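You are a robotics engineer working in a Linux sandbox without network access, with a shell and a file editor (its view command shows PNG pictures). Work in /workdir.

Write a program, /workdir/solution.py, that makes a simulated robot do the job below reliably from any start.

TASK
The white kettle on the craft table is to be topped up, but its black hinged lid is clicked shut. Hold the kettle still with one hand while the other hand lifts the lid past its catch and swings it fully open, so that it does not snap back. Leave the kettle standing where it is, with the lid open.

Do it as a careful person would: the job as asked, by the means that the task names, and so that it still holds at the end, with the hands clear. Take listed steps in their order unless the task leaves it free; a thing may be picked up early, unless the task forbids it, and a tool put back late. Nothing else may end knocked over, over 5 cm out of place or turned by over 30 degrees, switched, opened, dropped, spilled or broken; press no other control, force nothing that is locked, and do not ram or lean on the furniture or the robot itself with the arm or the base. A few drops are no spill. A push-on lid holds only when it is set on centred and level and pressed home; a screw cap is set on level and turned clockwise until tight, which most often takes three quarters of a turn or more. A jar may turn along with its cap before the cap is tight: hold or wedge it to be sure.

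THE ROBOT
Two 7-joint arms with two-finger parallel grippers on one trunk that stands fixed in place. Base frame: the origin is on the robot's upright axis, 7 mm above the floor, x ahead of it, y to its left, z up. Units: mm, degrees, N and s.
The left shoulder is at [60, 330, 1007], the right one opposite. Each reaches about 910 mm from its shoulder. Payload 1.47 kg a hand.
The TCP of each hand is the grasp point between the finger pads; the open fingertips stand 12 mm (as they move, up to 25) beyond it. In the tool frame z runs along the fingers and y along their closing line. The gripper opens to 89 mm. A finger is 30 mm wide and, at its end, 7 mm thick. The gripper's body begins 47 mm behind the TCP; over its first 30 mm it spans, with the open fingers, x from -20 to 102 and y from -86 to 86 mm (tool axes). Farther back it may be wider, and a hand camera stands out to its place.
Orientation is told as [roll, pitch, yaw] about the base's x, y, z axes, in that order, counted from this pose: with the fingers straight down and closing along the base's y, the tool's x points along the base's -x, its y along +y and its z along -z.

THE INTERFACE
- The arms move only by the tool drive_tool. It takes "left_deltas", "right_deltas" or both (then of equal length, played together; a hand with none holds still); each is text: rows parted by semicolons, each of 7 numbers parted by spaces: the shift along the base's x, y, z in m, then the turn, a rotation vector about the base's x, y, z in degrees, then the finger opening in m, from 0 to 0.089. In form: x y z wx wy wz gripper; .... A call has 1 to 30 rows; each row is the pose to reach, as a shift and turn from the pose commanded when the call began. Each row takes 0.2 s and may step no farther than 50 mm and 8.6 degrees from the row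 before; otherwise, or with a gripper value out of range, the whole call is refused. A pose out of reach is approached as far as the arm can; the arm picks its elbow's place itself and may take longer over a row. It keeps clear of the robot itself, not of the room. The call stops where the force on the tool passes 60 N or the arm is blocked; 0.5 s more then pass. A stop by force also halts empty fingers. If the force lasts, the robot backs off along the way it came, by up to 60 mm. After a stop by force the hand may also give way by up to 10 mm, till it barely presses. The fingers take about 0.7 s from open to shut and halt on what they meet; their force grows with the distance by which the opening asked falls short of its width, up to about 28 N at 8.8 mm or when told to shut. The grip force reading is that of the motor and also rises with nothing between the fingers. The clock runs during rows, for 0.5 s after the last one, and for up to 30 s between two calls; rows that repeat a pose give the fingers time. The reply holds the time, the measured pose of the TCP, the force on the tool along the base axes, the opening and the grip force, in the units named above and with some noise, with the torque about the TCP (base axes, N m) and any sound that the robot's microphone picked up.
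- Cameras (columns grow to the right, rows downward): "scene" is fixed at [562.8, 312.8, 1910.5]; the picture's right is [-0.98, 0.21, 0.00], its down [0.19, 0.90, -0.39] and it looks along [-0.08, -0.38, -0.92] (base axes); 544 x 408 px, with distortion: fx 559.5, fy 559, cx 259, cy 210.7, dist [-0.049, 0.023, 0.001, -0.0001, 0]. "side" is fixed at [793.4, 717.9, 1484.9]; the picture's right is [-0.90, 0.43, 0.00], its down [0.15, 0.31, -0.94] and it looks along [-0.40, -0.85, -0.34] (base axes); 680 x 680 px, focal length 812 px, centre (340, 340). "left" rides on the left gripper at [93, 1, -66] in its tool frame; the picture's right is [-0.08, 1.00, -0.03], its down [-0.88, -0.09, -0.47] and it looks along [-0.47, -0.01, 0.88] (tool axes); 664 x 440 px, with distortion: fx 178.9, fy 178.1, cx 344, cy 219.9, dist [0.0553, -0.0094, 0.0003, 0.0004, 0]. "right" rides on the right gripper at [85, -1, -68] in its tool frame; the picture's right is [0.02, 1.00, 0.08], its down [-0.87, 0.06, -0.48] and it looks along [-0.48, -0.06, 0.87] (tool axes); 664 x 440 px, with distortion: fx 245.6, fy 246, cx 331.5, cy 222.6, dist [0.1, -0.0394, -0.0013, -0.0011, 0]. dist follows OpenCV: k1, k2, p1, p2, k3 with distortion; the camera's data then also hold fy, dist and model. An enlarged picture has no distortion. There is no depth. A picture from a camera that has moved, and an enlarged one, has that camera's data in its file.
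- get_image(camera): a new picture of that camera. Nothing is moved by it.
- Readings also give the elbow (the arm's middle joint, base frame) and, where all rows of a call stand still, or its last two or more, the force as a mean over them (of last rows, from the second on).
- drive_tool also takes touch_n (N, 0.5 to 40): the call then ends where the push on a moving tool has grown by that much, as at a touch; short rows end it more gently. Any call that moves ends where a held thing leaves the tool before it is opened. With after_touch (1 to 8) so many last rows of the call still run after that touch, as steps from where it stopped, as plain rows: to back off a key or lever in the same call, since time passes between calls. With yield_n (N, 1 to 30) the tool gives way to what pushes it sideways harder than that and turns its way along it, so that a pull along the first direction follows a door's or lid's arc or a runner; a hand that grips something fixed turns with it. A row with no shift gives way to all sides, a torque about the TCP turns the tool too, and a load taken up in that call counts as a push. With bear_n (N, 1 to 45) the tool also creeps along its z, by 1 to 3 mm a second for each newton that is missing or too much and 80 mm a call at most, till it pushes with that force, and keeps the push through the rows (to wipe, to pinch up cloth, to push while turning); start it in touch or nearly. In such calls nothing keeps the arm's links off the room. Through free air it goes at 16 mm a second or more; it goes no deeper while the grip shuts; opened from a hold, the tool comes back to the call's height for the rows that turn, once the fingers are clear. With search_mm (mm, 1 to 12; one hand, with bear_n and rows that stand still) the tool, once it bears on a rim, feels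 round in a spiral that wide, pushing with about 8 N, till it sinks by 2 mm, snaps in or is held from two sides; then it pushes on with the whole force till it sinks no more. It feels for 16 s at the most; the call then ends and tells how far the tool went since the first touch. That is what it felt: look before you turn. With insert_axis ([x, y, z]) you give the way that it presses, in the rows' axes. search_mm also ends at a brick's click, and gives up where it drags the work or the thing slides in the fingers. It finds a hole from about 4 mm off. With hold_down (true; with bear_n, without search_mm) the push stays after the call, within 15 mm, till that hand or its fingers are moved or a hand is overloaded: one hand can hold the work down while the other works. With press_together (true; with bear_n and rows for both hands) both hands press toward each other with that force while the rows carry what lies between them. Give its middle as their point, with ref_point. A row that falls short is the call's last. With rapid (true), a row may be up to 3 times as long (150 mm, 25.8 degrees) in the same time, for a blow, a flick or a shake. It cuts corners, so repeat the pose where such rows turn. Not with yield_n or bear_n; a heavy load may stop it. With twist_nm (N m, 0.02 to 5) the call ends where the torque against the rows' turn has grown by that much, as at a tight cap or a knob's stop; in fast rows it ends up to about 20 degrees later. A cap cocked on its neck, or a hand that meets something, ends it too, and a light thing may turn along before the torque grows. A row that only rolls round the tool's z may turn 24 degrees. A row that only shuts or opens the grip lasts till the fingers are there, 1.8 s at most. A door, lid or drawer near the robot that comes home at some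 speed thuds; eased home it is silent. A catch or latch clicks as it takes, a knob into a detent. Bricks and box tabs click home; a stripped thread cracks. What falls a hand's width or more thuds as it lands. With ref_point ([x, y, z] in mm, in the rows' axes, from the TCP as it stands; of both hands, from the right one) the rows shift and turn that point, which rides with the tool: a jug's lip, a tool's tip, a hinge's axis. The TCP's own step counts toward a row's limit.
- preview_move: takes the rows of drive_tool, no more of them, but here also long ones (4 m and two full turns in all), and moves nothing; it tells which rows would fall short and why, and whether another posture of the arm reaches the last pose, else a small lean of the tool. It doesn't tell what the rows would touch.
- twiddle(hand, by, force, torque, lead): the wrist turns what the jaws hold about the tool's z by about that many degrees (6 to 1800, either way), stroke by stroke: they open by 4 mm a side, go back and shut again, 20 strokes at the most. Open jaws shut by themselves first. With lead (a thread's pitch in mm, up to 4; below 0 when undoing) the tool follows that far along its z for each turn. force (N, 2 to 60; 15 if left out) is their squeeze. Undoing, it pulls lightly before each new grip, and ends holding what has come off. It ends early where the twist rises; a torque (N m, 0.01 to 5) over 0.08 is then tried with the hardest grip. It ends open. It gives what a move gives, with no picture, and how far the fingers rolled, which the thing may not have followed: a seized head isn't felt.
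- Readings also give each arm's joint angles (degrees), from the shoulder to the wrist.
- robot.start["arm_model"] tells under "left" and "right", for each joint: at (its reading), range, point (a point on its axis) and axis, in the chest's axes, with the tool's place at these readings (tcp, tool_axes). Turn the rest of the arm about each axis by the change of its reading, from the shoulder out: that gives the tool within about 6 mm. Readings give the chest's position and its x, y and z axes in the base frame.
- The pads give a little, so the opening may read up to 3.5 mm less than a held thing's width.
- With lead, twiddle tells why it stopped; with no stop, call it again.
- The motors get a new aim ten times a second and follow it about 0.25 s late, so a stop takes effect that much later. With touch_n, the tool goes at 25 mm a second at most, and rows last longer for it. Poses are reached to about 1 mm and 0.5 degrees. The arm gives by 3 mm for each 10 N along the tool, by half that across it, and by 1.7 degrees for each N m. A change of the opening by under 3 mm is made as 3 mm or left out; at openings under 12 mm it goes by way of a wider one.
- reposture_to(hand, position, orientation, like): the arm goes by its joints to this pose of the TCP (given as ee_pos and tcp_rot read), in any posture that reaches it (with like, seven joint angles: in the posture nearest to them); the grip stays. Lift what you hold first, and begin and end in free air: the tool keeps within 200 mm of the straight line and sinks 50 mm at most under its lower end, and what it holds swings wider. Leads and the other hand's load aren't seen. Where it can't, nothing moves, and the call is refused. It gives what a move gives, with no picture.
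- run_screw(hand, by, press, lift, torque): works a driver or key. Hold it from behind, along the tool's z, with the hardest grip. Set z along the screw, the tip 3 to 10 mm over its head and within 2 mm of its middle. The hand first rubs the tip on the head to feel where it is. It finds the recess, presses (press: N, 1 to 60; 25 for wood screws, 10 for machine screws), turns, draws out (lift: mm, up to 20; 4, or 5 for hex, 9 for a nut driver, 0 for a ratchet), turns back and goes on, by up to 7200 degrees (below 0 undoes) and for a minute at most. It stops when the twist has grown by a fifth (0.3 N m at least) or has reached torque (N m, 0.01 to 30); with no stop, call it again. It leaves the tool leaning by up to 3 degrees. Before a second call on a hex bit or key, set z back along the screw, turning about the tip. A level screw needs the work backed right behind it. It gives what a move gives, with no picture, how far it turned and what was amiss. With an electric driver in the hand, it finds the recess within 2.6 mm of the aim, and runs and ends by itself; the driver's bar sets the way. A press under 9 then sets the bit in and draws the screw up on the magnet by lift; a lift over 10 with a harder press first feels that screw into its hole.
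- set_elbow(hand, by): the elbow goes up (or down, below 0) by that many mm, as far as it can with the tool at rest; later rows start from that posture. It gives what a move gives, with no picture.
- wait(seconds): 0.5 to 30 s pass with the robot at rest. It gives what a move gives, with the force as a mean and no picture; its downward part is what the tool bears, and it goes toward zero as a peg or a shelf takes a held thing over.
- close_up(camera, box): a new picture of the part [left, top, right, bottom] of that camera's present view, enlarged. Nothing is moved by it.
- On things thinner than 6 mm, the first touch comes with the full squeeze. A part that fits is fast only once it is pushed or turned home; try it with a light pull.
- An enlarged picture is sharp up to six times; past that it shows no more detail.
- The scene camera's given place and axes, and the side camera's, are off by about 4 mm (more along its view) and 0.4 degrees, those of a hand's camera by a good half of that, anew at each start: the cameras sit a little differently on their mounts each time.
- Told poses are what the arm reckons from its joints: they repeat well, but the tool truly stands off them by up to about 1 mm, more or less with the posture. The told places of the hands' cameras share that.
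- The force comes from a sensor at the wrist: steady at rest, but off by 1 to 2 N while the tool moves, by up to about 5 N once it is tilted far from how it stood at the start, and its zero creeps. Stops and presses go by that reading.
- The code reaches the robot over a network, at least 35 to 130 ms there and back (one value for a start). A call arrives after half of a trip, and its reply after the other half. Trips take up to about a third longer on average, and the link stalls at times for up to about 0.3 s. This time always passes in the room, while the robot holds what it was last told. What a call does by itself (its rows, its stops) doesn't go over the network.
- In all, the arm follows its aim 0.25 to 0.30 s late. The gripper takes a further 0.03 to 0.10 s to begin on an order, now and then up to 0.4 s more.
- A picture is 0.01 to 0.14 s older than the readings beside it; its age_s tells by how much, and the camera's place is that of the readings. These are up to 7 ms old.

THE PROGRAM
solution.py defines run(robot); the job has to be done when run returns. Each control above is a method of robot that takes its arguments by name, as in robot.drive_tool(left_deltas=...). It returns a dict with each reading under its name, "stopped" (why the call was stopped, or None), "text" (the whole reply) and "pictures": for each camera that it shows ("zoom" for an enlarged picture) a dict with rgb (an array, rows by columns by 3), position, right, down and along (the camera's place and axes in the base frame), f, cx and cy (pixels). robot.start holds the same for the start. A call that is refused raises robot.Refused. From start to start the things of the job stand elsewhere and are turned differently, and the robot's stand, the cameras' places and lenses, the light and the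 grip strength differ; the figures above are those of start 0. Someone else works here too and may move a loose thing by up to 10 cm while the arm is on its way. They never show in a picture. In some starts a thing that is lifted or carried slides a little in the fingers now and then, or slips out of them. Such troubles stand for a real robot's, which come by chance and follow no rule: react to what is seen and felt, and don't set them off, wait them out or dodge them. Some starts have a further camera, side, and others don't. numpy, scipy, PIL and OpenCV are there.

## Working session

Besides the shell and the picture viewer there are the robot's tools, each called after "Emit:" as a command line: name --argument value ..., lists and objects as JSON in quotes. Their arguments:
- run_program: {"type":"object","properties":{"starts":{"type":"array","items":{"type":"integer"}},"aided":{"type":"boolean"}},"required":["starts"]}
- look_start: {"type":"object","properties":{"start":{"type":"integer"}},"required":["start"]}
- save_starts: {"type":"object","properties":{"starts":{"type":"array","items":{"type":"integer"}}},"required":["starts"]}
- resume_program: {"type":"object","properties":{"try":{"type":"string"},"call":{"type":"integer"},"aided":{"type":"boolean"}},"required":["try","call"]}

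Start 0 reads:
t: 0.0
left_ee_pos: [313.7, 234.0, 1294.5]
left_tcp_rot: [0.0, 0.0, 0.0]
left_contact_force: [0.0, 0.0, 0.0]
left_ft_torque: [0.0, 0.0, 0.0]
left_width: 88.8
left_grasp_force: 0.1
left_joint angles: [73.8, -27.2, -27.7, 79.9, -14.8, 123.7, -139.7]
left_elbow: [58.0, 425.9, 1289.1]
right_ee_pos: [306.3, -95.0, 1294.5]
right_tcp_rot: [0.0, 0.0, 0.0]
right_contact_force: [0.0, 0.0, 0.0]
right_ft_torque: [0.0, 0.0, 0.0]
right_width: 88.8
right_grasp_force: 0.0
right_joint angles: [38.8, -9.2, 3.9, 69.6, 0.7, 119.6, -137.0]
right_elbow: [60.9, -324.1, 1305.0]
chest position: [0.2, -0.1, 1006.8]
chest axes: [[1.0, -0.0003, 0.0], [0.0003, 1.0, 0.0], [0.0, 0.0, 1.0]]
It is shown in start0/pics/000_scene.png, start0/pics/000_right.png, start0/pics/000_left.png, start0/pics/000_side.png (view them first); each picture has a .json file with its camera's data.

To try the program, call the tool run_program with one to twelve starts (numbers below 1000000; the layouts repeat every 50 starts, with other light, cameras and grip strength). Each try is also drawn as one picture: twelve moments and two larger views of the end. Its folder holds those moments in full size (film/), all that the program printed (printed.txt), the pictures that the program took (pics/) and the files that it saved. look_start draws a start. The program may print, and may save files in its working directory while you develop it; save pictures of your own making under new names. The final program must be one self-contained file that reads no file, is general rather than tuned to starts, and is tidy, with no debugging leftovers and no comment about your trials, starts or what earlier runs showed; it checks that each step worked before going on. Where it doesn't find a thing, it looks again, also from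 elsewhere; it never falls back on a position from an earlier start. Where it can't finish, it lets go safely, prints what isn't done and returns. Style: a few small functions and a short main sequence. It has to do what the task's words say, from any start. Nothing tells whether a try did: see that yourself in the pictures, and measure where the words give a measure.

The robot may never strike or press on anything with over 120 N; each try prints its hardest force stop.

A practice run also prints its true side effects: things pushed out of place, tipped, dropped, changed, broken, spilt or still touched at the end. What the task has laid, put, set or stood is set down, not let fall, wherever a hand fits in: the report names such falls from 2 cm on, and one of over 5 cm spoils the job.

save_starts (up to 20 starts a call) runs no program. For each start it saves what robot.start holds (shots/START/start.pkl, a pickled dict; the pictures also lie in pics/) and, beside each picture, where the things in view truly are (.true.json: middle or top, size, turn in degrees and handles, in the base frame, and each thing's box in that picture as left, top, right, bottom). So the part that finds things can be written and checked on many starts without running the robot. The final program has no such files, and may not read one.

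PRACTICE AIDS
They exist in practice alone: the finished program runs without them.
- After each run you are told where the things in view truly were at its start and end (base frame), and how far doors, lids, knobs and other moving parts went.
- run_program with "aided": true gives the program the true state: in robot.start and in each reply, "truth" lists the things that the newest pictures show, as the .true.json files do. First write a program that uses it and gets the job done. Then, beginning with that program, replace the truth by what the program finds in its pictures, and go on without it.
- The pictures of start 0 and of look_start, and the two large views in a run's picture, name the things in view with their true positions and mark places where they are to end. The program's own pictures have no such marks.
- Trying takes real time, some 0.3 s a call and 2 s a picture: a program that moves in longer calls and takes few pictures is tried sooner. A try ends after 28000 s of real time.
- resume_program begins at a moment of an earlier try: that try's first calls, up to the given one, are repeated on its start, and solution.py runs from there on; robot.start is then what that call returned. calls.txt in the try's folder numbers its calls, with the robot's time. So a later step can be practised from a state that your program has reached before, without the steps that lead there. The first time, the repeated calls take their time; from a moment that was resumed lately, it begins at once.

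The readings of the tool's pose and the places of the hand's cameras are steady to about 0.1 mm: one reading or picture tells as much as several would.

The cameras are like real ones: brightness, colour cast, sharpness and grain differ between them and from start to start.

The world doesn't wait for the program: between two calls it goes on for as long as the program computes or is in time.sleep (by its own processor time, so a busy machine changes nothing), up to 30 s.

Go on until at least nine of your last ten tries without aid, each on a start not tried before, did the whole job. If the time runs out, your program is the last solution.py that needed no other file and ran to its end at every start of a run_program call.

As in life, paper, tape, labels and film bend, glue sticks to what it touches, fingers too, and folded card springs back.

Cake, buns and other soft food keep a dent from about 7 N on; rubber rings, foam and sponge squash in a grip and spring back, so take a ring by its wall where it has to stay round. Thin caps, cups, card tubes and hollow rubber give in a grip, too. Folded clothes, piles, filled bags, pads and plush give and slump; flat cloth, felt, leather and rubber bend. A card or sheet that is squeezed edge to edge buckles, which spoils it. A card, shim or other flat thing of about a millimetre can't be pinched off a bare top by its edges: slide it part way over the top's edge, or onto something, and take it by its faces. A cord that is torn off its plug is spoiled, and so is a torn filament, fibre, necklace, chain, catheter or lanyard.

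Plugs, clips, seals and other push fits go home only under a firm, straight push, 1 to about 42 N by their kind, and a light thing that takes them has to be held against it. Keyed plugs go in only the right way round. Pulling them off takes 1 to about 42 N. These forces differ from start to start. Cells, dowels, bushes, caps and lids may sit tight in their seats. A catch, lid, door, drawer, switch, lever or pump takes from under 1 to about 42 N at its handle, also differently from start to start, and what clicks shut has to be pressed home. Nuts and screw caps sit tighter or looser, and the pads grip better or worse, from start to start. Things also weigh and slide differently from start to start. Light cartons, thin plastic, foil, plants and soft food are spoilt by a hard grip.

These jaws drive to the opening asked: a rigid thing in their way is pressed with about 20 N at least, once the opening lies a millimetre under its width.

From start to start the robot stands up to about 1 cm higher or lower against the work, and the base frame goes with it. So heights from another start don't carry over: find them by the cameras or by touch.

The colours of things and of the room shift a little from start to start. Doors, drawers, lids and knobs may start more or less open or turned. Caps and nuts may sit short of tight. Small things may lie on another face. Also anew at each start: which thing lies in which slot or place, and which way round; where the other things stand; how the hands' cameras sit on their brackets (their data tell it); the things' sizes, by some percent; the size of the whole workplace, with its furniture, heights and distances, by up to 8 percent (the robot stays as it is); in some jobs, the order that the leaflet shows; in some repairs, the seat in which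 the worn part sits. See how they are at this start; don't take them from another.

```bash
cd /workdir; ls -laR . | head -50; for f in start0/pics/*.json; do echo $f; cat $f; echo; done; nproc; free -g; python -c "import sys,cv2,numpy,scipy; print(sys.version, cv2.__version__, numpy.__version__, scipy.__version__)"; pip list 2>/dev/null
```

```text
.:
total 16
drwxr-xr-x  4 agent agent 4096 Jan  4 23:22 .
drwxr-xr-x 22 root  root  4096 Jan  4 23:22 ..
drwxr-xr-x  2 agent agent 4096 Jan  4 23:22 pics
drwxr-xr-x  3 agent agent 4096 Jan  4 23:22 start0

./pics:
total 8
drwxr-xr-x 2 agent agent 4096 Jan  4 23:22 .
drwxr-xr-x 4 agent agent 4096 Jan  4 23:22 ..

./start0:
total 12
drwxr-xr-x 3 agent agent 4096 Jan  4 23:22 .
drwxr-xr-x 4 agent agent 4096 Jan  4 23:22 ..
drwxr-xr-x 2 agent agent 4096 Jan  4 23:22 pics

./start0/pics:
total 1592
drwxr-xr-x 2 agent agent   4096 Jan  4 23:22 .
drwxr-xr-x 3 agent agent   4096 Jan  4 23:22 ..
-rw-r--r-- 1 agent agent    274 Jan  1  1970 000_left.json
-rw-r--r-- 1 agent agent 318225 Jan  1  1970 000_left.png
-rw-r--r-- 1 agent agent    273 Jan  1  1970 000_right.json
-rw-r--r-- 1 agent agent 330315 Jan  1  1970 000_right.png
-rw-r--r-- 1 agent agent    271 Jan  1  1970 000_scene.json
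-rw-r--r-- 1 agent agent 305115 Jan  1  1970 000_scene.png
-rw-r--r-- 1 agent agent    196 Jan  1  1970 000_side.json
-rw-r--r-- 1 agent agent 644322 Jan  1  1970 000_side.png
start0/pics/000_left.json
{"position": [220.9, 236.2, 1360.8], "right": [0.0821, 0.9962, 0.028], "down": [0.8767, -0.0855, 0.4734], "along": [0.4741, -0.0143, -0.8804], "f": 178.9, "cx": 344.0, "cy": 219.9, "fy": 178.1, "dist": [0.0553, -0.0094, 0.0003, 0.0004, 0], "model": "radial", "age_s": 0.038}
start0/pics/000_right.json
{"position": [222.8, -94.8, 1362.0], "right": [-0.024, 0.9962, -0.0831], "down": [0.8738, 0.0614, 0.4823], "along": [0.4856, -0.0611, -0.8721], "f": 245.6, "cx": 331.5, "cy": 222.6, "fy": 246.0, "dist": [0.1, -0.0394, -0.0013, -0.0011, 0], "model": "radial", "age_s": 0.02}
start0/pics/000_scene.json
{"position": [562.8, 312.8, 1910.5], "right": [-0.9779, 0.2089, 0.0], "down": [0.1924, 0.901, -0.3888], "along": [-0.0812, -0.3802, -0.9213], "f": 559.5, "cx": 259.0, "cy": 210.7, "fy": 559.0, "dist": [-0.049, 0.023, 0.001, -0.0001, 0], "model": "radial", "age_s": 0.084}
start0/pics/000_side.json
{"position": [793.4, 717.9, 1484.9], "right": [-0.9027, 0.4302, 0.0], "down": [0.1469, 0.3082, -0.9399], "along": [-0.4044, -0.8485, -0.3414], "f": 811.7, "cx": 340.0, "cy": 340.0, "age_s": 0.062}
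2
               total        used        free      shared  buff/cache   available
Mem:               3           0           3           0           0           3
Swap:              0           0           0
3.13.15 (main, Aug  5 2026, 12:25:43) [GCC 15.3.0] 4.12.0 2.3.5 1.16.1
```

View /workdir/start0/pics/000_scene.png

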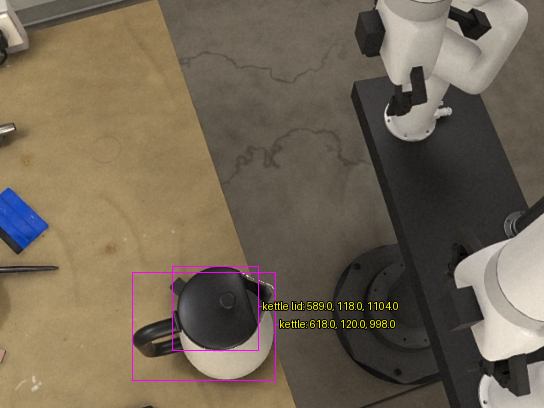

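View /workdir/start0/pics/000_right.png

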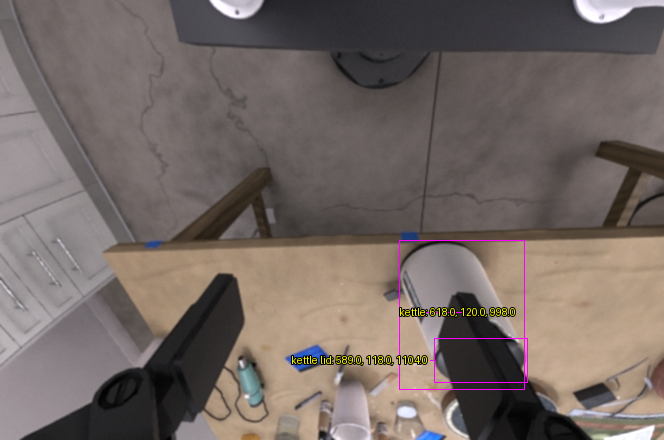

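View /workdir/start0/pics/000_left.png

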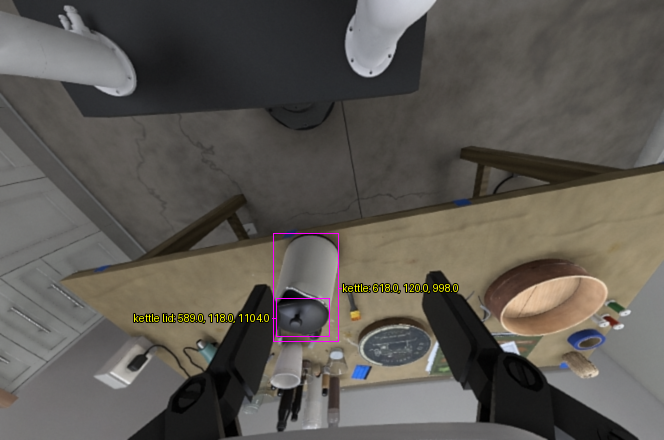

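View /workdir/start0/pics/000_side.png

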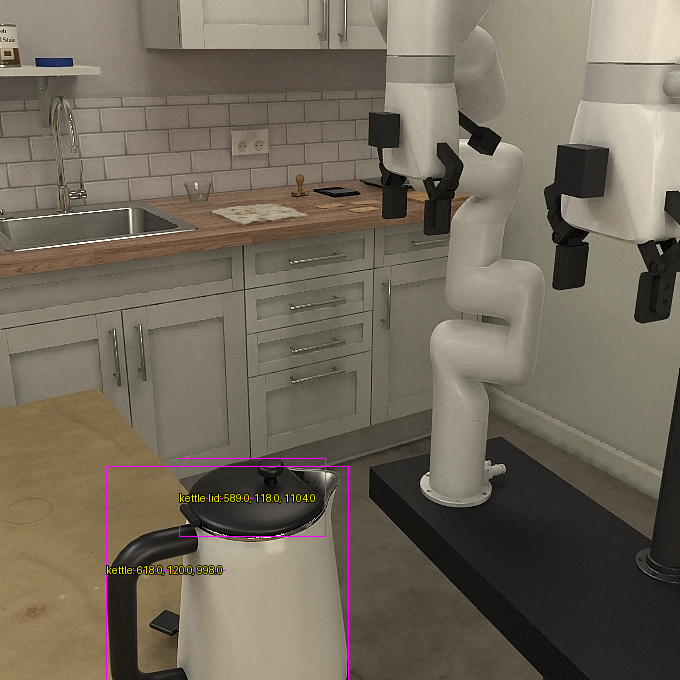

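Emit:
save_starts --starts '[0,1,2,3,4,5,6,7,8,9,10,11,12,13,14,15,16,17,18,19]'

```text
shots/0: start.pkl, pics/000_scene.true.json, pics/000_right.true.json, pics/000_left.true.json, pics/000_side.true.json
shots/1: start.pkl, pics/000_scene.true.json, pics/000_right.true.json, pics/000_left.true.json, pics/000_side.true.json
shots/2: start.pkl, pics/000_scene.true.json, pics/000_right.true.json, pics/000_left.true.json, pics/000_side.true.json
shots/3: start.pkl, pics/000_scene.true.json, pics/000_right.true.json, pics/000_left.true.json, pics/000_side.true.json
shots/4: start.pkl, pics/000_scene.true.json, pics/000_right.true.json, pics/000_left.true.json, pics/000_side.true.json
shots/5: start.pkl, pics/000_scene.true.json, pics/000_right.true.json, pics/000_left.true.json, pics/000_side.true.json
shots/6: start.pkl, pics/000_scene.true.json, pics/000_right.true.json, pics/000_left.true.json, pics/000_side.true.json
shots/7: start.pkl, pics/000_scene.true.json, pics/000_right.true.json, pics/000_left.true.json, pics/000_side.true.json
shots/8: start.pkl, pics/000_scene.true.json, pics/000_right.true.json, pics/000_left.true.json, pics/000_side.true.json
shots/9: start.pkl, pics/000_scene.true.json, pics/000_right.true.json, pics/000_left.true.json, pics/000_side.true.json
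shots/10: start.pkl, pics/000_scene.true.json, pics/000_right.true.json, pics/000_left.true.json, pics/000_side.true.json
shots/11: start.pkl, pics/000_scene.true.json, pics/000_right.true.json, pics/000_left.true.json, pics/000_side.true.json
shots/12: start.pkl, pics/000_scene.true.json, pics/000_right.true.json, pics/000_left.true.json, pics/000_side.true.json
shots/13: start.pkl, pics/000_scene.true.json, pics/000_right.true.json, pics/000_left.true.json, pics/000_side.true.json
shots/14: start.pkl, pics/000_scene.true.json, pics/000_right.true.json, pics/000_left.true.json, pics/000_side.true.json
shots/15: start.pkl, pics/000_scene.true.json, pics/000_right.true.json, pics/000_left.true.json, pics/000_side.true.json
shots/16: start.pkl, pics/000_scene.true.json, pics/000_right.true.json, pics/000_left.true.json, pics/000_side.true.json
shots/17: start.pkl, pics/000_scene.true.json, pics/000_right.true.json, pics/000_left.true.json, pics/000_side.true.json
shots/18: start.pkl, pics/000_scene.true.json, pics/000_right.true.json, pics/000_left.true.json, pics/000_side.true.json
shots/19: start.pkl, pics/000_scene.true.json, pics/000_right.true.json, pics/000_left.true.json, pics/000_side.true.json
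```

```bash
cd /workdir; ls -R shots/0 shots/1; cat shots/0/pics/000_scene.true.json; echo; cat shots/0/pics/000_left.true.json; python -c "
import pickle
s=pickle.load(open('shots/0/start.pkl','rb'))
for k,v in s.items():
    if k=='pictures':
        for c,p in v.items(): print(c,{a:(b if a!='rgb' else b.shape) for a,b in p.items()})
    else: print(k,':',v)
"
```

```text
shots/0:
pics
start.pkl

shots/0/pics:
000_left.json
000_left.png
000_left.true.json
000_right.json
000_right.png
000_right.true.json
000_scene.json
000_scene.png
000_scene.true.json
000_side.json
000_side.png
000_side.true.json

shots/1:
pics
start.pkl

shots/1/pics:
000_left.json
000_left.png
000_left.true.json
000_right.json
000_right.png
000_right.true.json
000_scene.json
000_scene.png
000_scene.true.json
000_side.json
000_side.png
000_side.true.json
{"time_s": 0.0, "things": [{"name": "kettle", "centre": [618.0, 120.0, 998.0], "size": [230.0, 164.0, 206.0], "yaw": 6.0, "tilt": 0, "foot_top_z": [896.0, 1101.0], "handles": [[716.0, 131.0, 1014.0]], "box": [132, 272, 275, 380]}, {"name": "kettle lid", "centre": [589.0, 118.0, 1104.0], "handles": [[572.0, 115.0, 1129.0]], "moves": "turns", "axis": [-0.11, 0.99, 0.0], "pivot": [650.0, 124.0, 1104.0], "now": -0.0, "shut_open": [0.0, 82.0], "box": [172, 266, 258, 350]}]}
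{"time_s": 0.0, "things": [{"name": "kettle", "centre": [618.0, 120.0, 998.0], "size": [230.0, 164.0, 206.0], "yaw": 6.0, "tilt": 0, "foot_top_z": [896.0, 1101.0], "handles": [[716.0, 131.0, 1014.0]], "box": [273, 233, 338, 341]}, {"name": "kettle lid", "centre": [589.0, 118.0, 1104.0], "handles": [[572.0, 115.0, 1129.0]], "moves": "turns", "axis": [-0.11, 0.99, 0.0], "pivot": [650.0, 124.0, 1104.0], "now": -0.0, "shut_open": [0.0, 82.0], "box": [276, 298, 329, 336]}]}stopped : None
text : t: 0.0
left_ee_pos: [313.7, 234.0, 1294.5]
left_tcp_rot: [0.0, 0.0, 0.0]
left_contact_force: [0.0, 0.0, 0.0]
left_ft_torque: [0.0, 0.0, 0.0]
left_width: 88.8
left_grasp_force: 0.1
left_joint angles: [73.8, -27.2, -27.7, 79.9, -14.8, 123.7, -139.7]
left_elbow: [58.0, 425.9, 1289.1]
right_ee_pos: [306.3, -95.0, 1294.5]
right_tcp_rot: [0.0, 0.0, 0.0]
right_contact_force: [0.0, 0.0, 0.0]
right_ft_torque: [0.0, 0.0, 0.0]
right_width: 88.8
right_grasp_force: 0.0
right_joint angles: [38.8, -9.2, 3.9, 69.6, 0.7, 119.6, -137.0]
right_elbow: [60.9, -324.1, 1305.0]
chest position: [0.2, -0.1, 1006.8]
chest axes: [[1.0, -0.0003, 0.0], [0.0003, 1.0, 0.0], [0.0, 0.0, 1.0]]
t : 0.0
left_ee_pos : [313.7, 234.0, 1294.5]
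left_tcp_rot : [0.0, 0.0, 0.0]
left_contact_force : [0.0, 0.0, 0.0]
left_ft_torque : [0.0, 0.0, 0.0]
left_width : 88.8
left_grasp_force : 0.1
left_joint angles : [73.8, -27.2, -27.7, 79.9, -14.8, 123.7, -139.7]
left_elbow : [58.0, 425.9, 1289.1]
right_ee_pos : [306.3, -95.0, 1294.5]
right_tcp_rot : [0.0, 0.0, 0.0]
right_contact_force : [0.0, 0.0, 0.0]
right_ft_torque : [0.0, 0.0, 0.0]
right_width : 88.8
right_grasp_force : 0.0
right_joint angles : [38.8, -9.2, 3.9, 69.6, 0.7, 119.6, -137.0]
right_elbow : [60.9, -324.1, 1305.0]
chest position : [0.2, -0.1, 1006.8]
chest axes : [[1.0, -0.0003, 0.0], [0.0003, 1.0, 0.0], [0.0, 0.0, 1.0]]
scene {'position': array([ 562.8,  312.8, 1910.5]), 'right': array([-0.9779,  0.2089,  0.    ]), 'down': array([ 0.1924,  0.901 , -0.3888]), 'along': array([-0.0812, -0.3802, -0.9213]), 'f': 559.5, 'cx': 259.0, 'cy': 210.7, 'fy': 559.0, 'dist': array([-0.049 ,  0.023 ,  0.001 , -0.0001,  0.    ]), 'model': 'radial', 'age_s': 0.084, 'rgb': (408, 544, 3)}
right {'position': array([ 222.8,  -94.8, 1362. ]), 'right': array([-0.024 ,  0.9962, -0.0831]), 'down': array([0.8738, 0.0614, 0.4823]), 'along': array([ 0.4856, -0.0611, -0.8721]), 'f': 245.6, 'cx': 331.5, 'cy': 222.6, 'fy': 246.0, 'dist': array([ 0.1   , -0.0394, -0.0013, -0.0011,  0.    ]), 'model': 'radial', 'age_s': 0.02, 'rgb': (440, 664, 3)}
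left {'position': array([ 220.9,  236.2, 1360.8]), 'right': array([0.0821, 0.9962, 0.028 ]), 'down': array([ 0.8767, -0.0855,  0.4734]), 'along': array([ 0.4741, -0.0143, -0.8804]), 'f': 178.9, 'cx': 344.0, 'cy': 219.9, 'fy': 178.1, 'dist': array([ 0.0553, -0.0094,  0.0003,  0.0004,  0.    ]), 'model': 'radial', 'age_s': 0.038, 'rgb': (440, 664, 3)}
side {'position': array([ 793.4,  717.9, 1484.9]), 'right': array([-0.9027,  0.4302,  0.    ]), 'down': array([ 0.1469,  0.3082, -0.9399]), 'along': array([-0.4044, -0.8485, -0.3414]), 'f': 811.7, 'cx': 340.0, 'cy': 340.0, 'age_s': 0.062, 'rgb': (680, 680, 3)}
arm_model : {'left': {'at': [73.77, -27.25, -27.71, 79.88, -14.84, 123.7, -139.66], 'range': [[-175.0, 175.0], [-116.0, 118.0], [-175.0, 175.0], [-3.0, 181.0], [-175.0, 175.0], [-95.0, 178.0], [-175.0, 175.0]], 'point': [[60.0, 330.0, 0.0], [60.0, 330.0, 0.0], [22.5, 458.8, 260.5], [57.5, 425.9, 281.8], [255.7, 283.5, 534.2], [255.7, 283.5, 534.2], [313.6, 234.2, 437.3]], 'axis': [[0.0, 0.0, -1.0], [0.9601, 0.2795, 0.0], [0.128, -0.4396, -0.889], [0.7344, 0.6444, -0.2129], [-0.6337, 0.5387, -0.5552], [0.6477, 0.7619, 0.0002], [-0.0005, 0.0002, 1.0]], 'slides': [False, False, False, False, False, False, False], 'tcp': [313.7, 234.2, 287.5], 'tool_axes': [[-1.0, 0.0004, -0.0005], [0.0004, 1.0, -0.0002], [0.0005, -0.0002, -1.0]]}, 'right': {'at': [38.82, -9.23, 3.88, 69.59, 0.72, 119.59, -136.97], 'range': [[-175.0, 175.0], [-116.0, 118.0], [-175.0, 175.0], [-3.0, 181.0], [-175.0, 175.0], [-95.0, 178.0], [-175.0, 175.0]], 'point': [[60.0, -330.0, 0.0], [60.0, -330.0, 0.0], [23.4, -359.5, 289.2], [61.4, -324.3, 297.6], [250.5, -146.6, 534.2], [250.5, -146.6, 534.2], [306.1, -94.7, 437.3]], 'axis': [[0.0, 0.0, 1.0], [-0.6269, 0.7791, 0.0], [-0.125, -0.1006, 0.987], [-0.6775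, 0.7354, -0.0109], [0.6357, 0.593, 0.4942], [-0.6822, 0.7312, 0.0001], [0.0002, 0.0004, -1.0]], 'slides': [False, False, False, False, False, False, False], 'tcp': [306.1, -94.7, 287.5], 'tool_axes': [[-1.0, 0.0003, -0.0002], [0.0003, 1.0, 0.0004], [0.0002, 0.0004, -1.0]]}}
```

Emit:
save_starts --starts '[20,21,22,23,24,25,26,27,28,29]'

```text
shots/20: start.pkl, pics/000_scene.true.json, pics/000_right.true.json, pics/000_left.true.json, pics/000_side.true.json
shots/21: start.pkl, pics/000_scene.true.json, pics/000_right.true.json, pics/000_left.true.json, pics/000_side.true.json
shots/22: start.pkl, pics/000_scene.true.json, pics/000_right.true.json, pics/000_left.true.json, pics/000_side.true.json
shots/23: start.pkl, pics/000_scene.true.json, pics/000_right.true.json, pics/000_left.true.json, pics/000_side.true.json
shots/24: start.pkl, pics/000_scene.true.json, pics/000_right.true.json, pics/000_left.true.json, pics/000_side.true.json
shots/25: start.pkl, pics/000_scene.true.json, pics/000_right.true.json, pics/000_left.true.json, pics/000_side.true.json
shots/26: start.pkl, pics/000_scene.true.json, pics/000_right.true.json, pics/000_left.true.json, pics/000_side.true.json
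shots/27: start.pkl, pics/000_scene.true.json, pics/000_right.true.json, pics/000_left.true.json, pics/000_side.true.json
shots/28: start.pkl, pics/000_scene.true.json, pics/000_right.true.json, pics/000_left.true.json, pics/000_side.true.json
shots/29: start.pkl, pics/000_scene.true.json, pics/000_right.true.json, pics/000_left.true.json, pics/000_side.true.json
```

```bash
cd /workdir; cat > summ.py <<'E'
import pickle,json,glob,numpy as np,os
from PIL import Image
ids=sorted(int(x) for x in os.listdir('shots'))
for i in ids:
    s=pickle.load(open(f'shots/{i}/start.pkl','rb'))
    T={}
    for f in glob.glob(f'shots/{i}/pics/*.true.json'):
        for t in json.load(open(f))['things']: T[t['name']]=t
    k=T['kettle'];l=T['kettle lid']
    print(i,list(T)[2:],len(s['pictures']),k['centre'],k['size'],k['yaw'],k['foot_top_z'],k['handles'],'|',l['centre'],l['handles'],l['pivot'],l['now'],l['shut_open'])
for i in ids:
    s=pickle.load(open(f'shots/{i}/start.pkl','rb'))
    p=s['pictures']
    print(i,s['left_ee_pos'],s['right_ee_pos'],s['left_tcp_rot'],s['chest position'],p['scene']['position'],p['scene']['along'],p['scene']['f'],p['left']['f'],p['right']['f'])
for c in ['scene','left','side']:
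    ims=[Image.open(f'shots/{i}/pics/000_{c}.png') for i in ids[:20] if os.path.exists(f'shots/{i}/pics/000_{c}.png')]
    w,h=ims[0].size; sc=400/w; w=400;h=int(h*sc)
    M=Image.new('RGB',(w*5,h*4))
    for j,im in enumerate(ims): M.paste(im.resize((w,h),Image.LANCZOS),((j%5)*w,(j//5)*h))
    M.save(f'm_{c}.png')
E
python summ.py
```

```text
0 [] 4 [618.0, 120.0, 998.0] [230.0, 164.0, 206.0] 6.0 [896.0, 1101.0] [[716.0, 131.0, 1014.0]] | [589.0, 118.0, 1104.0] [[572.0, 115.0, 1129.0]] [650.0, 124.0, 1104.0] -0.0 [0.0, 82.0]
1 [] 4 [588.0, 293.0, 1023.0] [232.0, 165.0, 207.0] 101.0 [919.0, 1126.0] [[568.0, 390.0, 1039.0]] | [593.0, 264.0, 1129.0] [[597.0, 247.0, 1154.0]] [581.0, 324.0, 1129.0] -0.0 [0.0, 82.0]
2 [] 4 [747.0, -199.0, 1006.0] [229.0, 163.0, 205.0] -86.0 [904.0, 1109.0] [[754.0, -297.0, 1022.0]] | [745.0, -170.0, 1112.0] [[743.0, -153.0, 1137.0]] [749.0, -230.0, 1112.0] -0.0 [0.0, 82.0]
3 [] 4 [726.0, -165.0, 920.0] [209.0, 149.0, 187.0] -39.0 [827.0, 1014.0] [[796.0, -221.0, 935.0]] | [706.0, -148.0, 1016.0] [[694.0, -138.0, 1039.0]] [749.0, -183.0, 1017.0] -0.0 [0.0, 82.0]
4 [] 4 [732.0, -146.0, 938.0] [212.0, 151.0, 190.0] -88.0 [843.0, 1033.0] [[735.0, -237.0, 953.0]] | [731.0, -119.0, 1036.0] [[730.0, -104.0, 1059.0]] [733.0, -176.0, 1036.0] -0.0 [0.0, 82.0]
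5 [] 4 [612.0, 131.0, 908.0] [205.0, 146.0, 184.0] 79.0 [816.0, 1000.0] [[629.0, 217.0, 922.0]] | [606.0, 105.0, 1002.0] [[604.0, 90.0, 1025.0]] [617.0, 158.0, 1003.0] -0.0 [0.0, 82.0]
6 ['kettle switch'] 4 [616.0, -127.0, 892.0] [202.0, 144.0, 180.0] -127.0 [802.0, 982.0] [[564.0, -196.0, 906.0]] | [632.0, -107.0, 985.0] [[641.0, -95.0, 1007.0]] [600.0, -149.0, 985.0] -0.0 [0.0, 82.0]
7 [] 4 [679.0, -161.0, 1024.0] [235.0, 168.0, 211.0] 138.0 [919.0, 1129.0] [[604.0, -94.0, 1040.0]] | [701.0, -182.0, 1132.0] [[715.0, -193.0, 1158.0]] [655.0, -140.0, 1133.0] -0.0 [0.0, 82.0]
8 [] 4 [634.0, -214.0, 921.0] [210.0, 149.0, 187.0] -109.0 [828.0, 1015.0] [[605.0, -298.0, 936.0]] | [643.0, -188.0, 1018.0] [[648.0, -174.0, 1040.0]] [625.0, -241.0, 1018.0] -0.0 [0.0, 82.0]
9 [] 4 [732.0, -197.0, 930.0] [211.0, 150.0, 189.0] -92.0 [836.0, 1024.0] [[730.0, -287.0, 945.0]] | [734.0, -170.0, 1027.0] [[733.0, -155.0, 1050.0]] [732.0, -226.0, 1027.0] -0.0 [0.0, 82.0]
10 [] 4 [675.0, -174.0, 899.0] [205.0, 146.0, 183.0] -33.0 [807.0, 990.0] [[749.0, -221.0, 913.0]] | [653.0, -159.0, 993.0] [[640.0, -151.0, 1015.0]] [699.0, -189.0, 993.0] -0.0 [0.0, 82.0]
11 ['kettle switch'] 4 [641.0, -173.0, 926.0] [211.0, 150.0, 189.0] 176.0 [831.0, 1020.0] [[551.0, -168.0, 940.0]] | [668.0, -175.0, 1023.0] [[684.0, -176.0, 1046.0]] [612.0, -171.0, 1023.0] -0.0 [0.0, 82.0]
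12 [] 4 [638.0, 255.0, 923.0] [212.0, 151.0, 189.0] 42.0 [829.0, 1018.0] [[705.0, 316.0, 938.0]] | [618.0, 237.0, 1021.0] [[607.0, 226.0, 1044.0]] [660.0, 275.0, 1021.0] -0.0 [0.0, 82.0]
13 ['kettle switch'] 4 [662.0, -122.0, 909.0] [208.0, 148.0, 186.0] 155.0 [816.0, 1002.0] [[582.0, -84.0, 923.0]] | [686.0, -134.0, 1005.0] [[700.0, -140.0, 1027.0]] [636.0, -110.0, 1005.0] -0.0 [0.0, 82.0]
14 [] 4 [649.0, 18.0, 895.0] [204.0, 145.0, 182.0] 121.0 [804.0, 986.0] [[604.0, 92.0, 909.0]] | [663.0, -5.0, 989.0] [[671.0, -18.0, 1011.0]] [635.0, 42.0, 989.0] -0.0 [0.0, 82.0]
15 [] 4 [635.0, 244.0, 1024.0] [233.0, 166.0, 209.0] -177.0 [920.0, 1128.0] [[535.0, 239.0, 1040.0]] | [664.0, 244.0, 1131.0] [[682.0, 246.0, 1157.0]] [603.0, 242.0, 1132.0] -0.0 [0.0, 82.0]
16 [] 4 [627.0, -106.0, 927.0] [210.0, 149.0, 187.0] -33.0 [833.0, 1021.0] [[702.0, -156.0, 942.0]] | [605.0, -91.0, 1024.0] [[592.0, -83.0, 1046.0]] [651.0, -122.0, 1024.0] -0.0 [0.0, 82.0]
17 [] 4 [581.0, -20.0, 887.0] [201.0, 144.0, 180.0] 94.0 [797.0, 977.0] [[575.0, 66.0, 901.0]] | [582.0, -46.0, 979.0] [[584.0, -61.0, 1001.0]] [579.0, 8.0, 979.0] -0.0 [0.0, 82.0]
18 [] 4 [598.0, 17.0, 906.0] [209.0, 149.0, 187.0] 70.0 [813.0, 999.0] [[628.0, 101.0, 921.0]] | [589.0, -8.0, 1002.0] [[584.0, -23.0, 1025.0]] [608.0, 44.0, 1002.0] -0.0 [0.0, 82.0]
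19 [] 4 [689.0, -211.0, 1015.0] [233.0, 166.0, 208.0] -21.0 [911.0, 1119.0] [[781.0, -247.0, 1031.0]] | [661.0, -199.0, 1122.0] [[645.0, -193.0, 1148.0]] [718.0, -222.0, 1123.0] -0.0 [0.0, 82.0]
20 [] 4 [675.0, 13.0, 1009.0] [233.0, 166.0, 208.0] -17.0 [905.0, 1113.0] [[770.0, -17.0, 1025.0]] | [647.0, 22.0, 1116.0] [[630.0, 27.0, 1141.0]] [705.0, 3.0, 1116.0] -0.0 [0.0, 82.0]
21 [] 4 [651.0, 64.0, 913.0] [207.0, 148.0, 185.0] -156.0 [820.0, 1006.0] [[570.0, 28.0, 928.0]] | [676.0, 74.0, 1009.0] [[689.0, 81.0, 1031.0]] [625.0, 52.0, 1009.0] -0.0 [0.0, 82.0]
22 [] 4 [668.0, 241.0, 892.0] [206.0, 147.0, 184.0] 108.0 [800.0, 985.0] [[641.0, 325.0, 907.0]] | [676.0, 216.0, 987.0] [[681.0, 202.0, 1009.0]] [659.0, 268.0, 987.0] -0.0 [0.0, 82.0]
23 [] 4 [682.0, -239.0, 922.0] [210.0, 150.0, 188.0] -173.0 [828.0, 1016.0] [[593.0, -250.0, 937.0]] | [709.0, -236.0, 1019.0] [[724.0, -233.0, 1042.0]] [654.0, -242.0, 1019.0] -0.0 [0.0, 82.0]
24 [] 4 [633.0, -122.0, 1009.0] [229.0, 164.0, 205.0] -69.0 [907.0, 1112.0] [[668.0, -213.0, 1025.0]] | [623.0, -94.0, 1115.0] [[616.0, -79.0, 1140.0]] [644.0, -151.0, 1115.0] -0.0 [0.0, 82.0]
25 [] 4 [653.0, 49.0, 995.0] [226.0, 161.0, 202.0] -111.0 [894.0, 1096.0] [[618.0, -41.0, 1011.0]] | [664.0, 76.0, 1099.0] [[669.0, 92.0, 1124.0]] [642.0, 20.0, 1099.0] -0.0 [0.0, 82.0]
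26 ['kettle switch'] 4 [659.0, 74.0, 929.0] [213.0, 152.0, 190.0] -104.0 [834.0, 1024.0] [[637.0, -15.0, 944.0]] | [666.0, 100.0, 1027.0] [[670.0, 115.0, 1050.0]] [652.0, 45.0, 1027.0] -0.0 [0.0, 82.0]
27 [] 4 [658.0, 147.0, 917.0] [211.0, 151.0, 189.0] -25.0 [822.0, 1011.0] [[739.0, 109.0, 931.0]] | [634.0, 159.0, 1014.0] [[619.0, 166.0, 1037.0]] [684.0, 135.0, 1014.0] -0.0 [0.0, 82.0]
28 [] 4 [672.0, 27.0, 934.0] [212.0, 151.0, 190.0] 167.0 [839.0, 1029.0] [[583.0, 47.0, 949.0]] | [698.0, 20.0, 1032.0] [[714.0, 17.0, 1055.0]] [643.0, 33.0, 1032.0] -0.0 [0.0, 82.0]
29 [] 4 [639.0, -49.0, 977.0] [225.0, 160.0, 201.0] 90.0 [876.0, 1078.0] [[639.0, 47.0, 993.0]] | [638.0, -78.0, 1081.0] [[638.0, -95.0, 1105.0]] [639.0, -18.0, 1081.0] -0.0 [0.0, 82.0]
0 [313.7, 234.0, 1294.5] [306.3, -95.0, 1294.5] [0.0, 0.0, 0.0] [0.2, -0.1, 1006.8] [ 562.8  312.8 1910.5] [-0.0812 -0.3802 -0.9213] 559.5 178.9 245.6
1 [206.7, 245.0, 1320.1] [327.0, -329.9, 1229.6] [0.0, 0.0, -0.1] [-0.0, 0.1, 1007.1] [ 570.    15.4 2070.5] [-0.1278  0.2423 -0.9617] 559.5 242.6 161.9
2 [388.4, 49.5, 1301.6] [293.9, -258.2, 1302.7] [-0.1, 0.0, 0.0] [0.0, 0.2, 1007.1] [ 712.6  -47.2 1981.4] [-0.1626 -0.2371 -0.9578] 553.9 234.0 205.1
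3 [376.9, 103.6, 1219.6] [326.0, -215.9, 1254.6] [0.0, 0.1, 0.1] [0.1, -0.1, 1006.9] [ 636.9   -6.3 1918.8] [-0.0727 -0.227  -0.9712] 537.7 206.6 209.8
4 [315.9, 53.2, 1274.7] [313.8, -233.8, 1245.3] [0.0, 0.0, 0.1] [-0.1, 0.0, 1007.1] [ 858.  -152.6 1841.9] [-0.3975  0.0314 -0.9171] 419.9 219.4 218.4
5 [322.5, 221.7, 1273.2] [385.2, -67.6, 1183.4] [0.0, 0.0, 0.0] [0.0, 0.1, 1007.3] [ 574.3   84.6 1844.6] [-0.1277  0.0395 -0.991 ] 487.8 219.8 181.3
6 [385.3, 71.1, 1198.9] [340.6, -194.7, 1252.0] [0.0, 0.0, 0.0] [-0.2, -0.0, 1007.1] [ 620.6   -5.1 1806.3] [-0.1646 -0.2339 -0.9582] 532.3 183.0 218.4
7 [311.5, 76.9, 1324.6] [267.8, -175.6, 1324.4] [0.0, 0.0, 0.1] [-0.2, -0.1, 1007.0] [ 714.1  -30.6 2007.6] [-0.2159 -0.2388 -0.9468] 537.7 177.7 189.5
8 [387.3, 61.1, 1200.5] [295.3, -256.9, 1263.1] [-0.1, 0.0, 0.2] [-0.1, 0.0, 1006.9] [ 629.8 -416.3 1820.5] [-0.2074  0.2836 -0.9363] 425.3 194.7 201.0
9 [379.8, 95.8, 1210.1] [270.3, -171.8, 1294.6] [0.0, 0.1, 0.1] [-0.1, 0.0, 1007.0] [ 523.2  -36.9 1930.4] [-0.0144 -0.1595 -0.9871] 537.7 209.4 259.4
10 [317.6, 45.5, 1175.0] [290.7, -263.1, 1282.5] [-0.1, 0.0, 0.1] [0.1, 0.0, 1006.9] [ 734.  -233.3 1858. ] [-0.2823 -0.0023 -0.9593] 402.8 225.8 182.4
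11 [386.7, 63.2, 1206.4] [316.4, -230.6, 1235.3] [0.0, 0.0, 0.0] [-0.1, -0.1, 1007.0] [ 789.8 -102.  1813.7] [-0.3567  0.0159 -0.9341] 491.1 217.6 259.3
12 [295.3, 257.0, 1260.3] [320.0, -17.7, 1204.3] [0.0, 0.0, 0.0] [-0.0, -0.1, 1007.0] [ 734.   242.  1849.8] [-0.2911 -0.066  -0.9544] 490.2 209.5 192.2
13 [530.4, 60.0, 1187.2] [316.7, -230.3, 1215.0] [0.0, 0.0, 0.0] [-0.2, -0.0, 1007.1] [ 615.5  -65.5 1850.8] [-0.1406 -0.1849 -0.9727] 537.7 256.2 223.4
14 [373.3, 119.0, 1205.3] [359.2, -155.2, 1223.1] [0.2, 0.1, 0.0] [0.0, -0.0, 1007.0] [ 679.6  148.5 1800. ] [-0.211  -0.297  -0.9313] 553.9 230.9 211.7
15 [218.1, 234.8, 1322.8] [317.3, -40.9, 1323.0] [0.0, 0.0, 0.1] [0.0, -0.1, 1006.8] [ 574.6  359.9 1948.7] [-0.1876 -0.2859 -0.9397] 503.2 191.8 241.7
16 [387.3, 57.9, 1206.8] [316.4, -230.1, 1294.6] [0.0, 0.0, 0.1] [-0.0, -0.2, 1007.0] [ 680.6 -309.3 1833.1] [-0.2501  0.1824 -0.9509] 466.9 233.7 209.6
17 [374.1, 117.1, 1243.6] [333.8, -204.7, 1277.8] [0.0, -0.2, 0.0] [0.2, 0.1, 1007.1] [ 566.   131.2 1810.1] [-0.1747 -0.3189 -0.9315] 548.5 184.4 184.4
18 [369.7, 129.2, 1244.0] [372.5, -119.9, 1185.5] [0.1, 0.0, 0.0] [0.0, 0.1, 1006.9] [ 615.4  -32.6 1796.8] [-0.1685  0.0363 -0.985 ] 519.0 200.9 200.2
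19 [313.9, 63.6, 1313.9] [241.7, -210.8, 1313.6] [0.0, 0.0, 0.0] [-0.1, 0.1, 1007.0] [ 778.9 -145.3 1991.7] [-0.3005  0.0186 -0.9536] 424.7 258.2 204.3
20 [277.8, 160.1, 1307.4] [293.1, -129.8, 1306.9] [0.0, 0.0, -0.1] [0.2, 0.1, 1006.9] [ 792.2   24.  1940.3] [-0.3309  0.0072 -0.9437] 451.6 226.2 201.7
21 [291.8, 132.5, 1299.1] [311.6, -74.2, 1249.7] [0.0, 0.0, 0.0] [-0.0, 0.1, 1007.0] [ 610.4   79.5 1873.5] [-0.1245 -0.1437 -0.9818] 553.9 186.0 274.6
22 [295.6, 257.2, 1247.3] [320.3, -11.4, 1234.9] [0.1, -0.1, 0.1] [-0.0, -0.0, 1007.1] [ 737.   280.9 1825.8] [-0.33   -0.1227 -0.936 ] 451.3 163.7 213.9
23 [391.5, 14.7, 1275.3] [259.3, -188.8, 1323.8] [-0.1, 0.0, 0.0] [0.0, 0.2, 1007.0] [ 490.5  -55.5 1903.5] [-0.0079 -0.2    -0.9798] 543.0 214.4 245.2
24 [312.7, 69.7, 1305.1] [279.7, -156.6, 1304.7] [-0.1, 0.0, 0.1] [-0.0, 0.1, 1007.0] [ 771.2 -413.6 2238.9] [-0.2563  0.2452 -0.935 ] 537.7 241.0 192.9
25 [269.9, 172.6, 1320.6] [310.9, -79.6, 1288.4] [0.0, 0.0, 0.0] [0.1, -0.0, 1007.0] [ 764.7   -5.6 1917.4] [-0.3319  0.0412 -0.9424] 425.1 185.0 191.5
26 [320.6, 225.1, 1272.0] [377.8, -103.3, 1211.4] [0.0, -0.1, 0.0] [0.0, -0.2, 1007.1] [ 593.    29.4 1884.3] [-0.1104  0.0961 -0.9892] 443.5 183.8 260.0
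27 [264.2, 181.5, 1306.4] [312.3, -71.4, 1254.7] [-0.1, -0.1, 0.0] [0.2, -0.0, 1007.1] [ 563.8  287.3 1879.6] [-0.0348 -0.2925 -0.9556] 553.9 236.2 245.1
28 [349.1, 177.2, 1253.7] [289.6, -134.6, 1303.2] [-0.1, 0.0, -0.2] [-0.0, 0.1, 1007.0] [ 672.9    5.8 1913.8] [-0.1846 -0.0623 -0.9808] 379.2 219.7 210.1
29 [301.7, 107.6, 1269.1] [348.0, -179.4, 1269.0] [0.0, 0.0, 0.0] [0.0, -0.2, 1007.0] [ 589.8 -211.5 1880.6] [-0.1028  0.2619 -0.9596] 522.3 238.4 175.9
```

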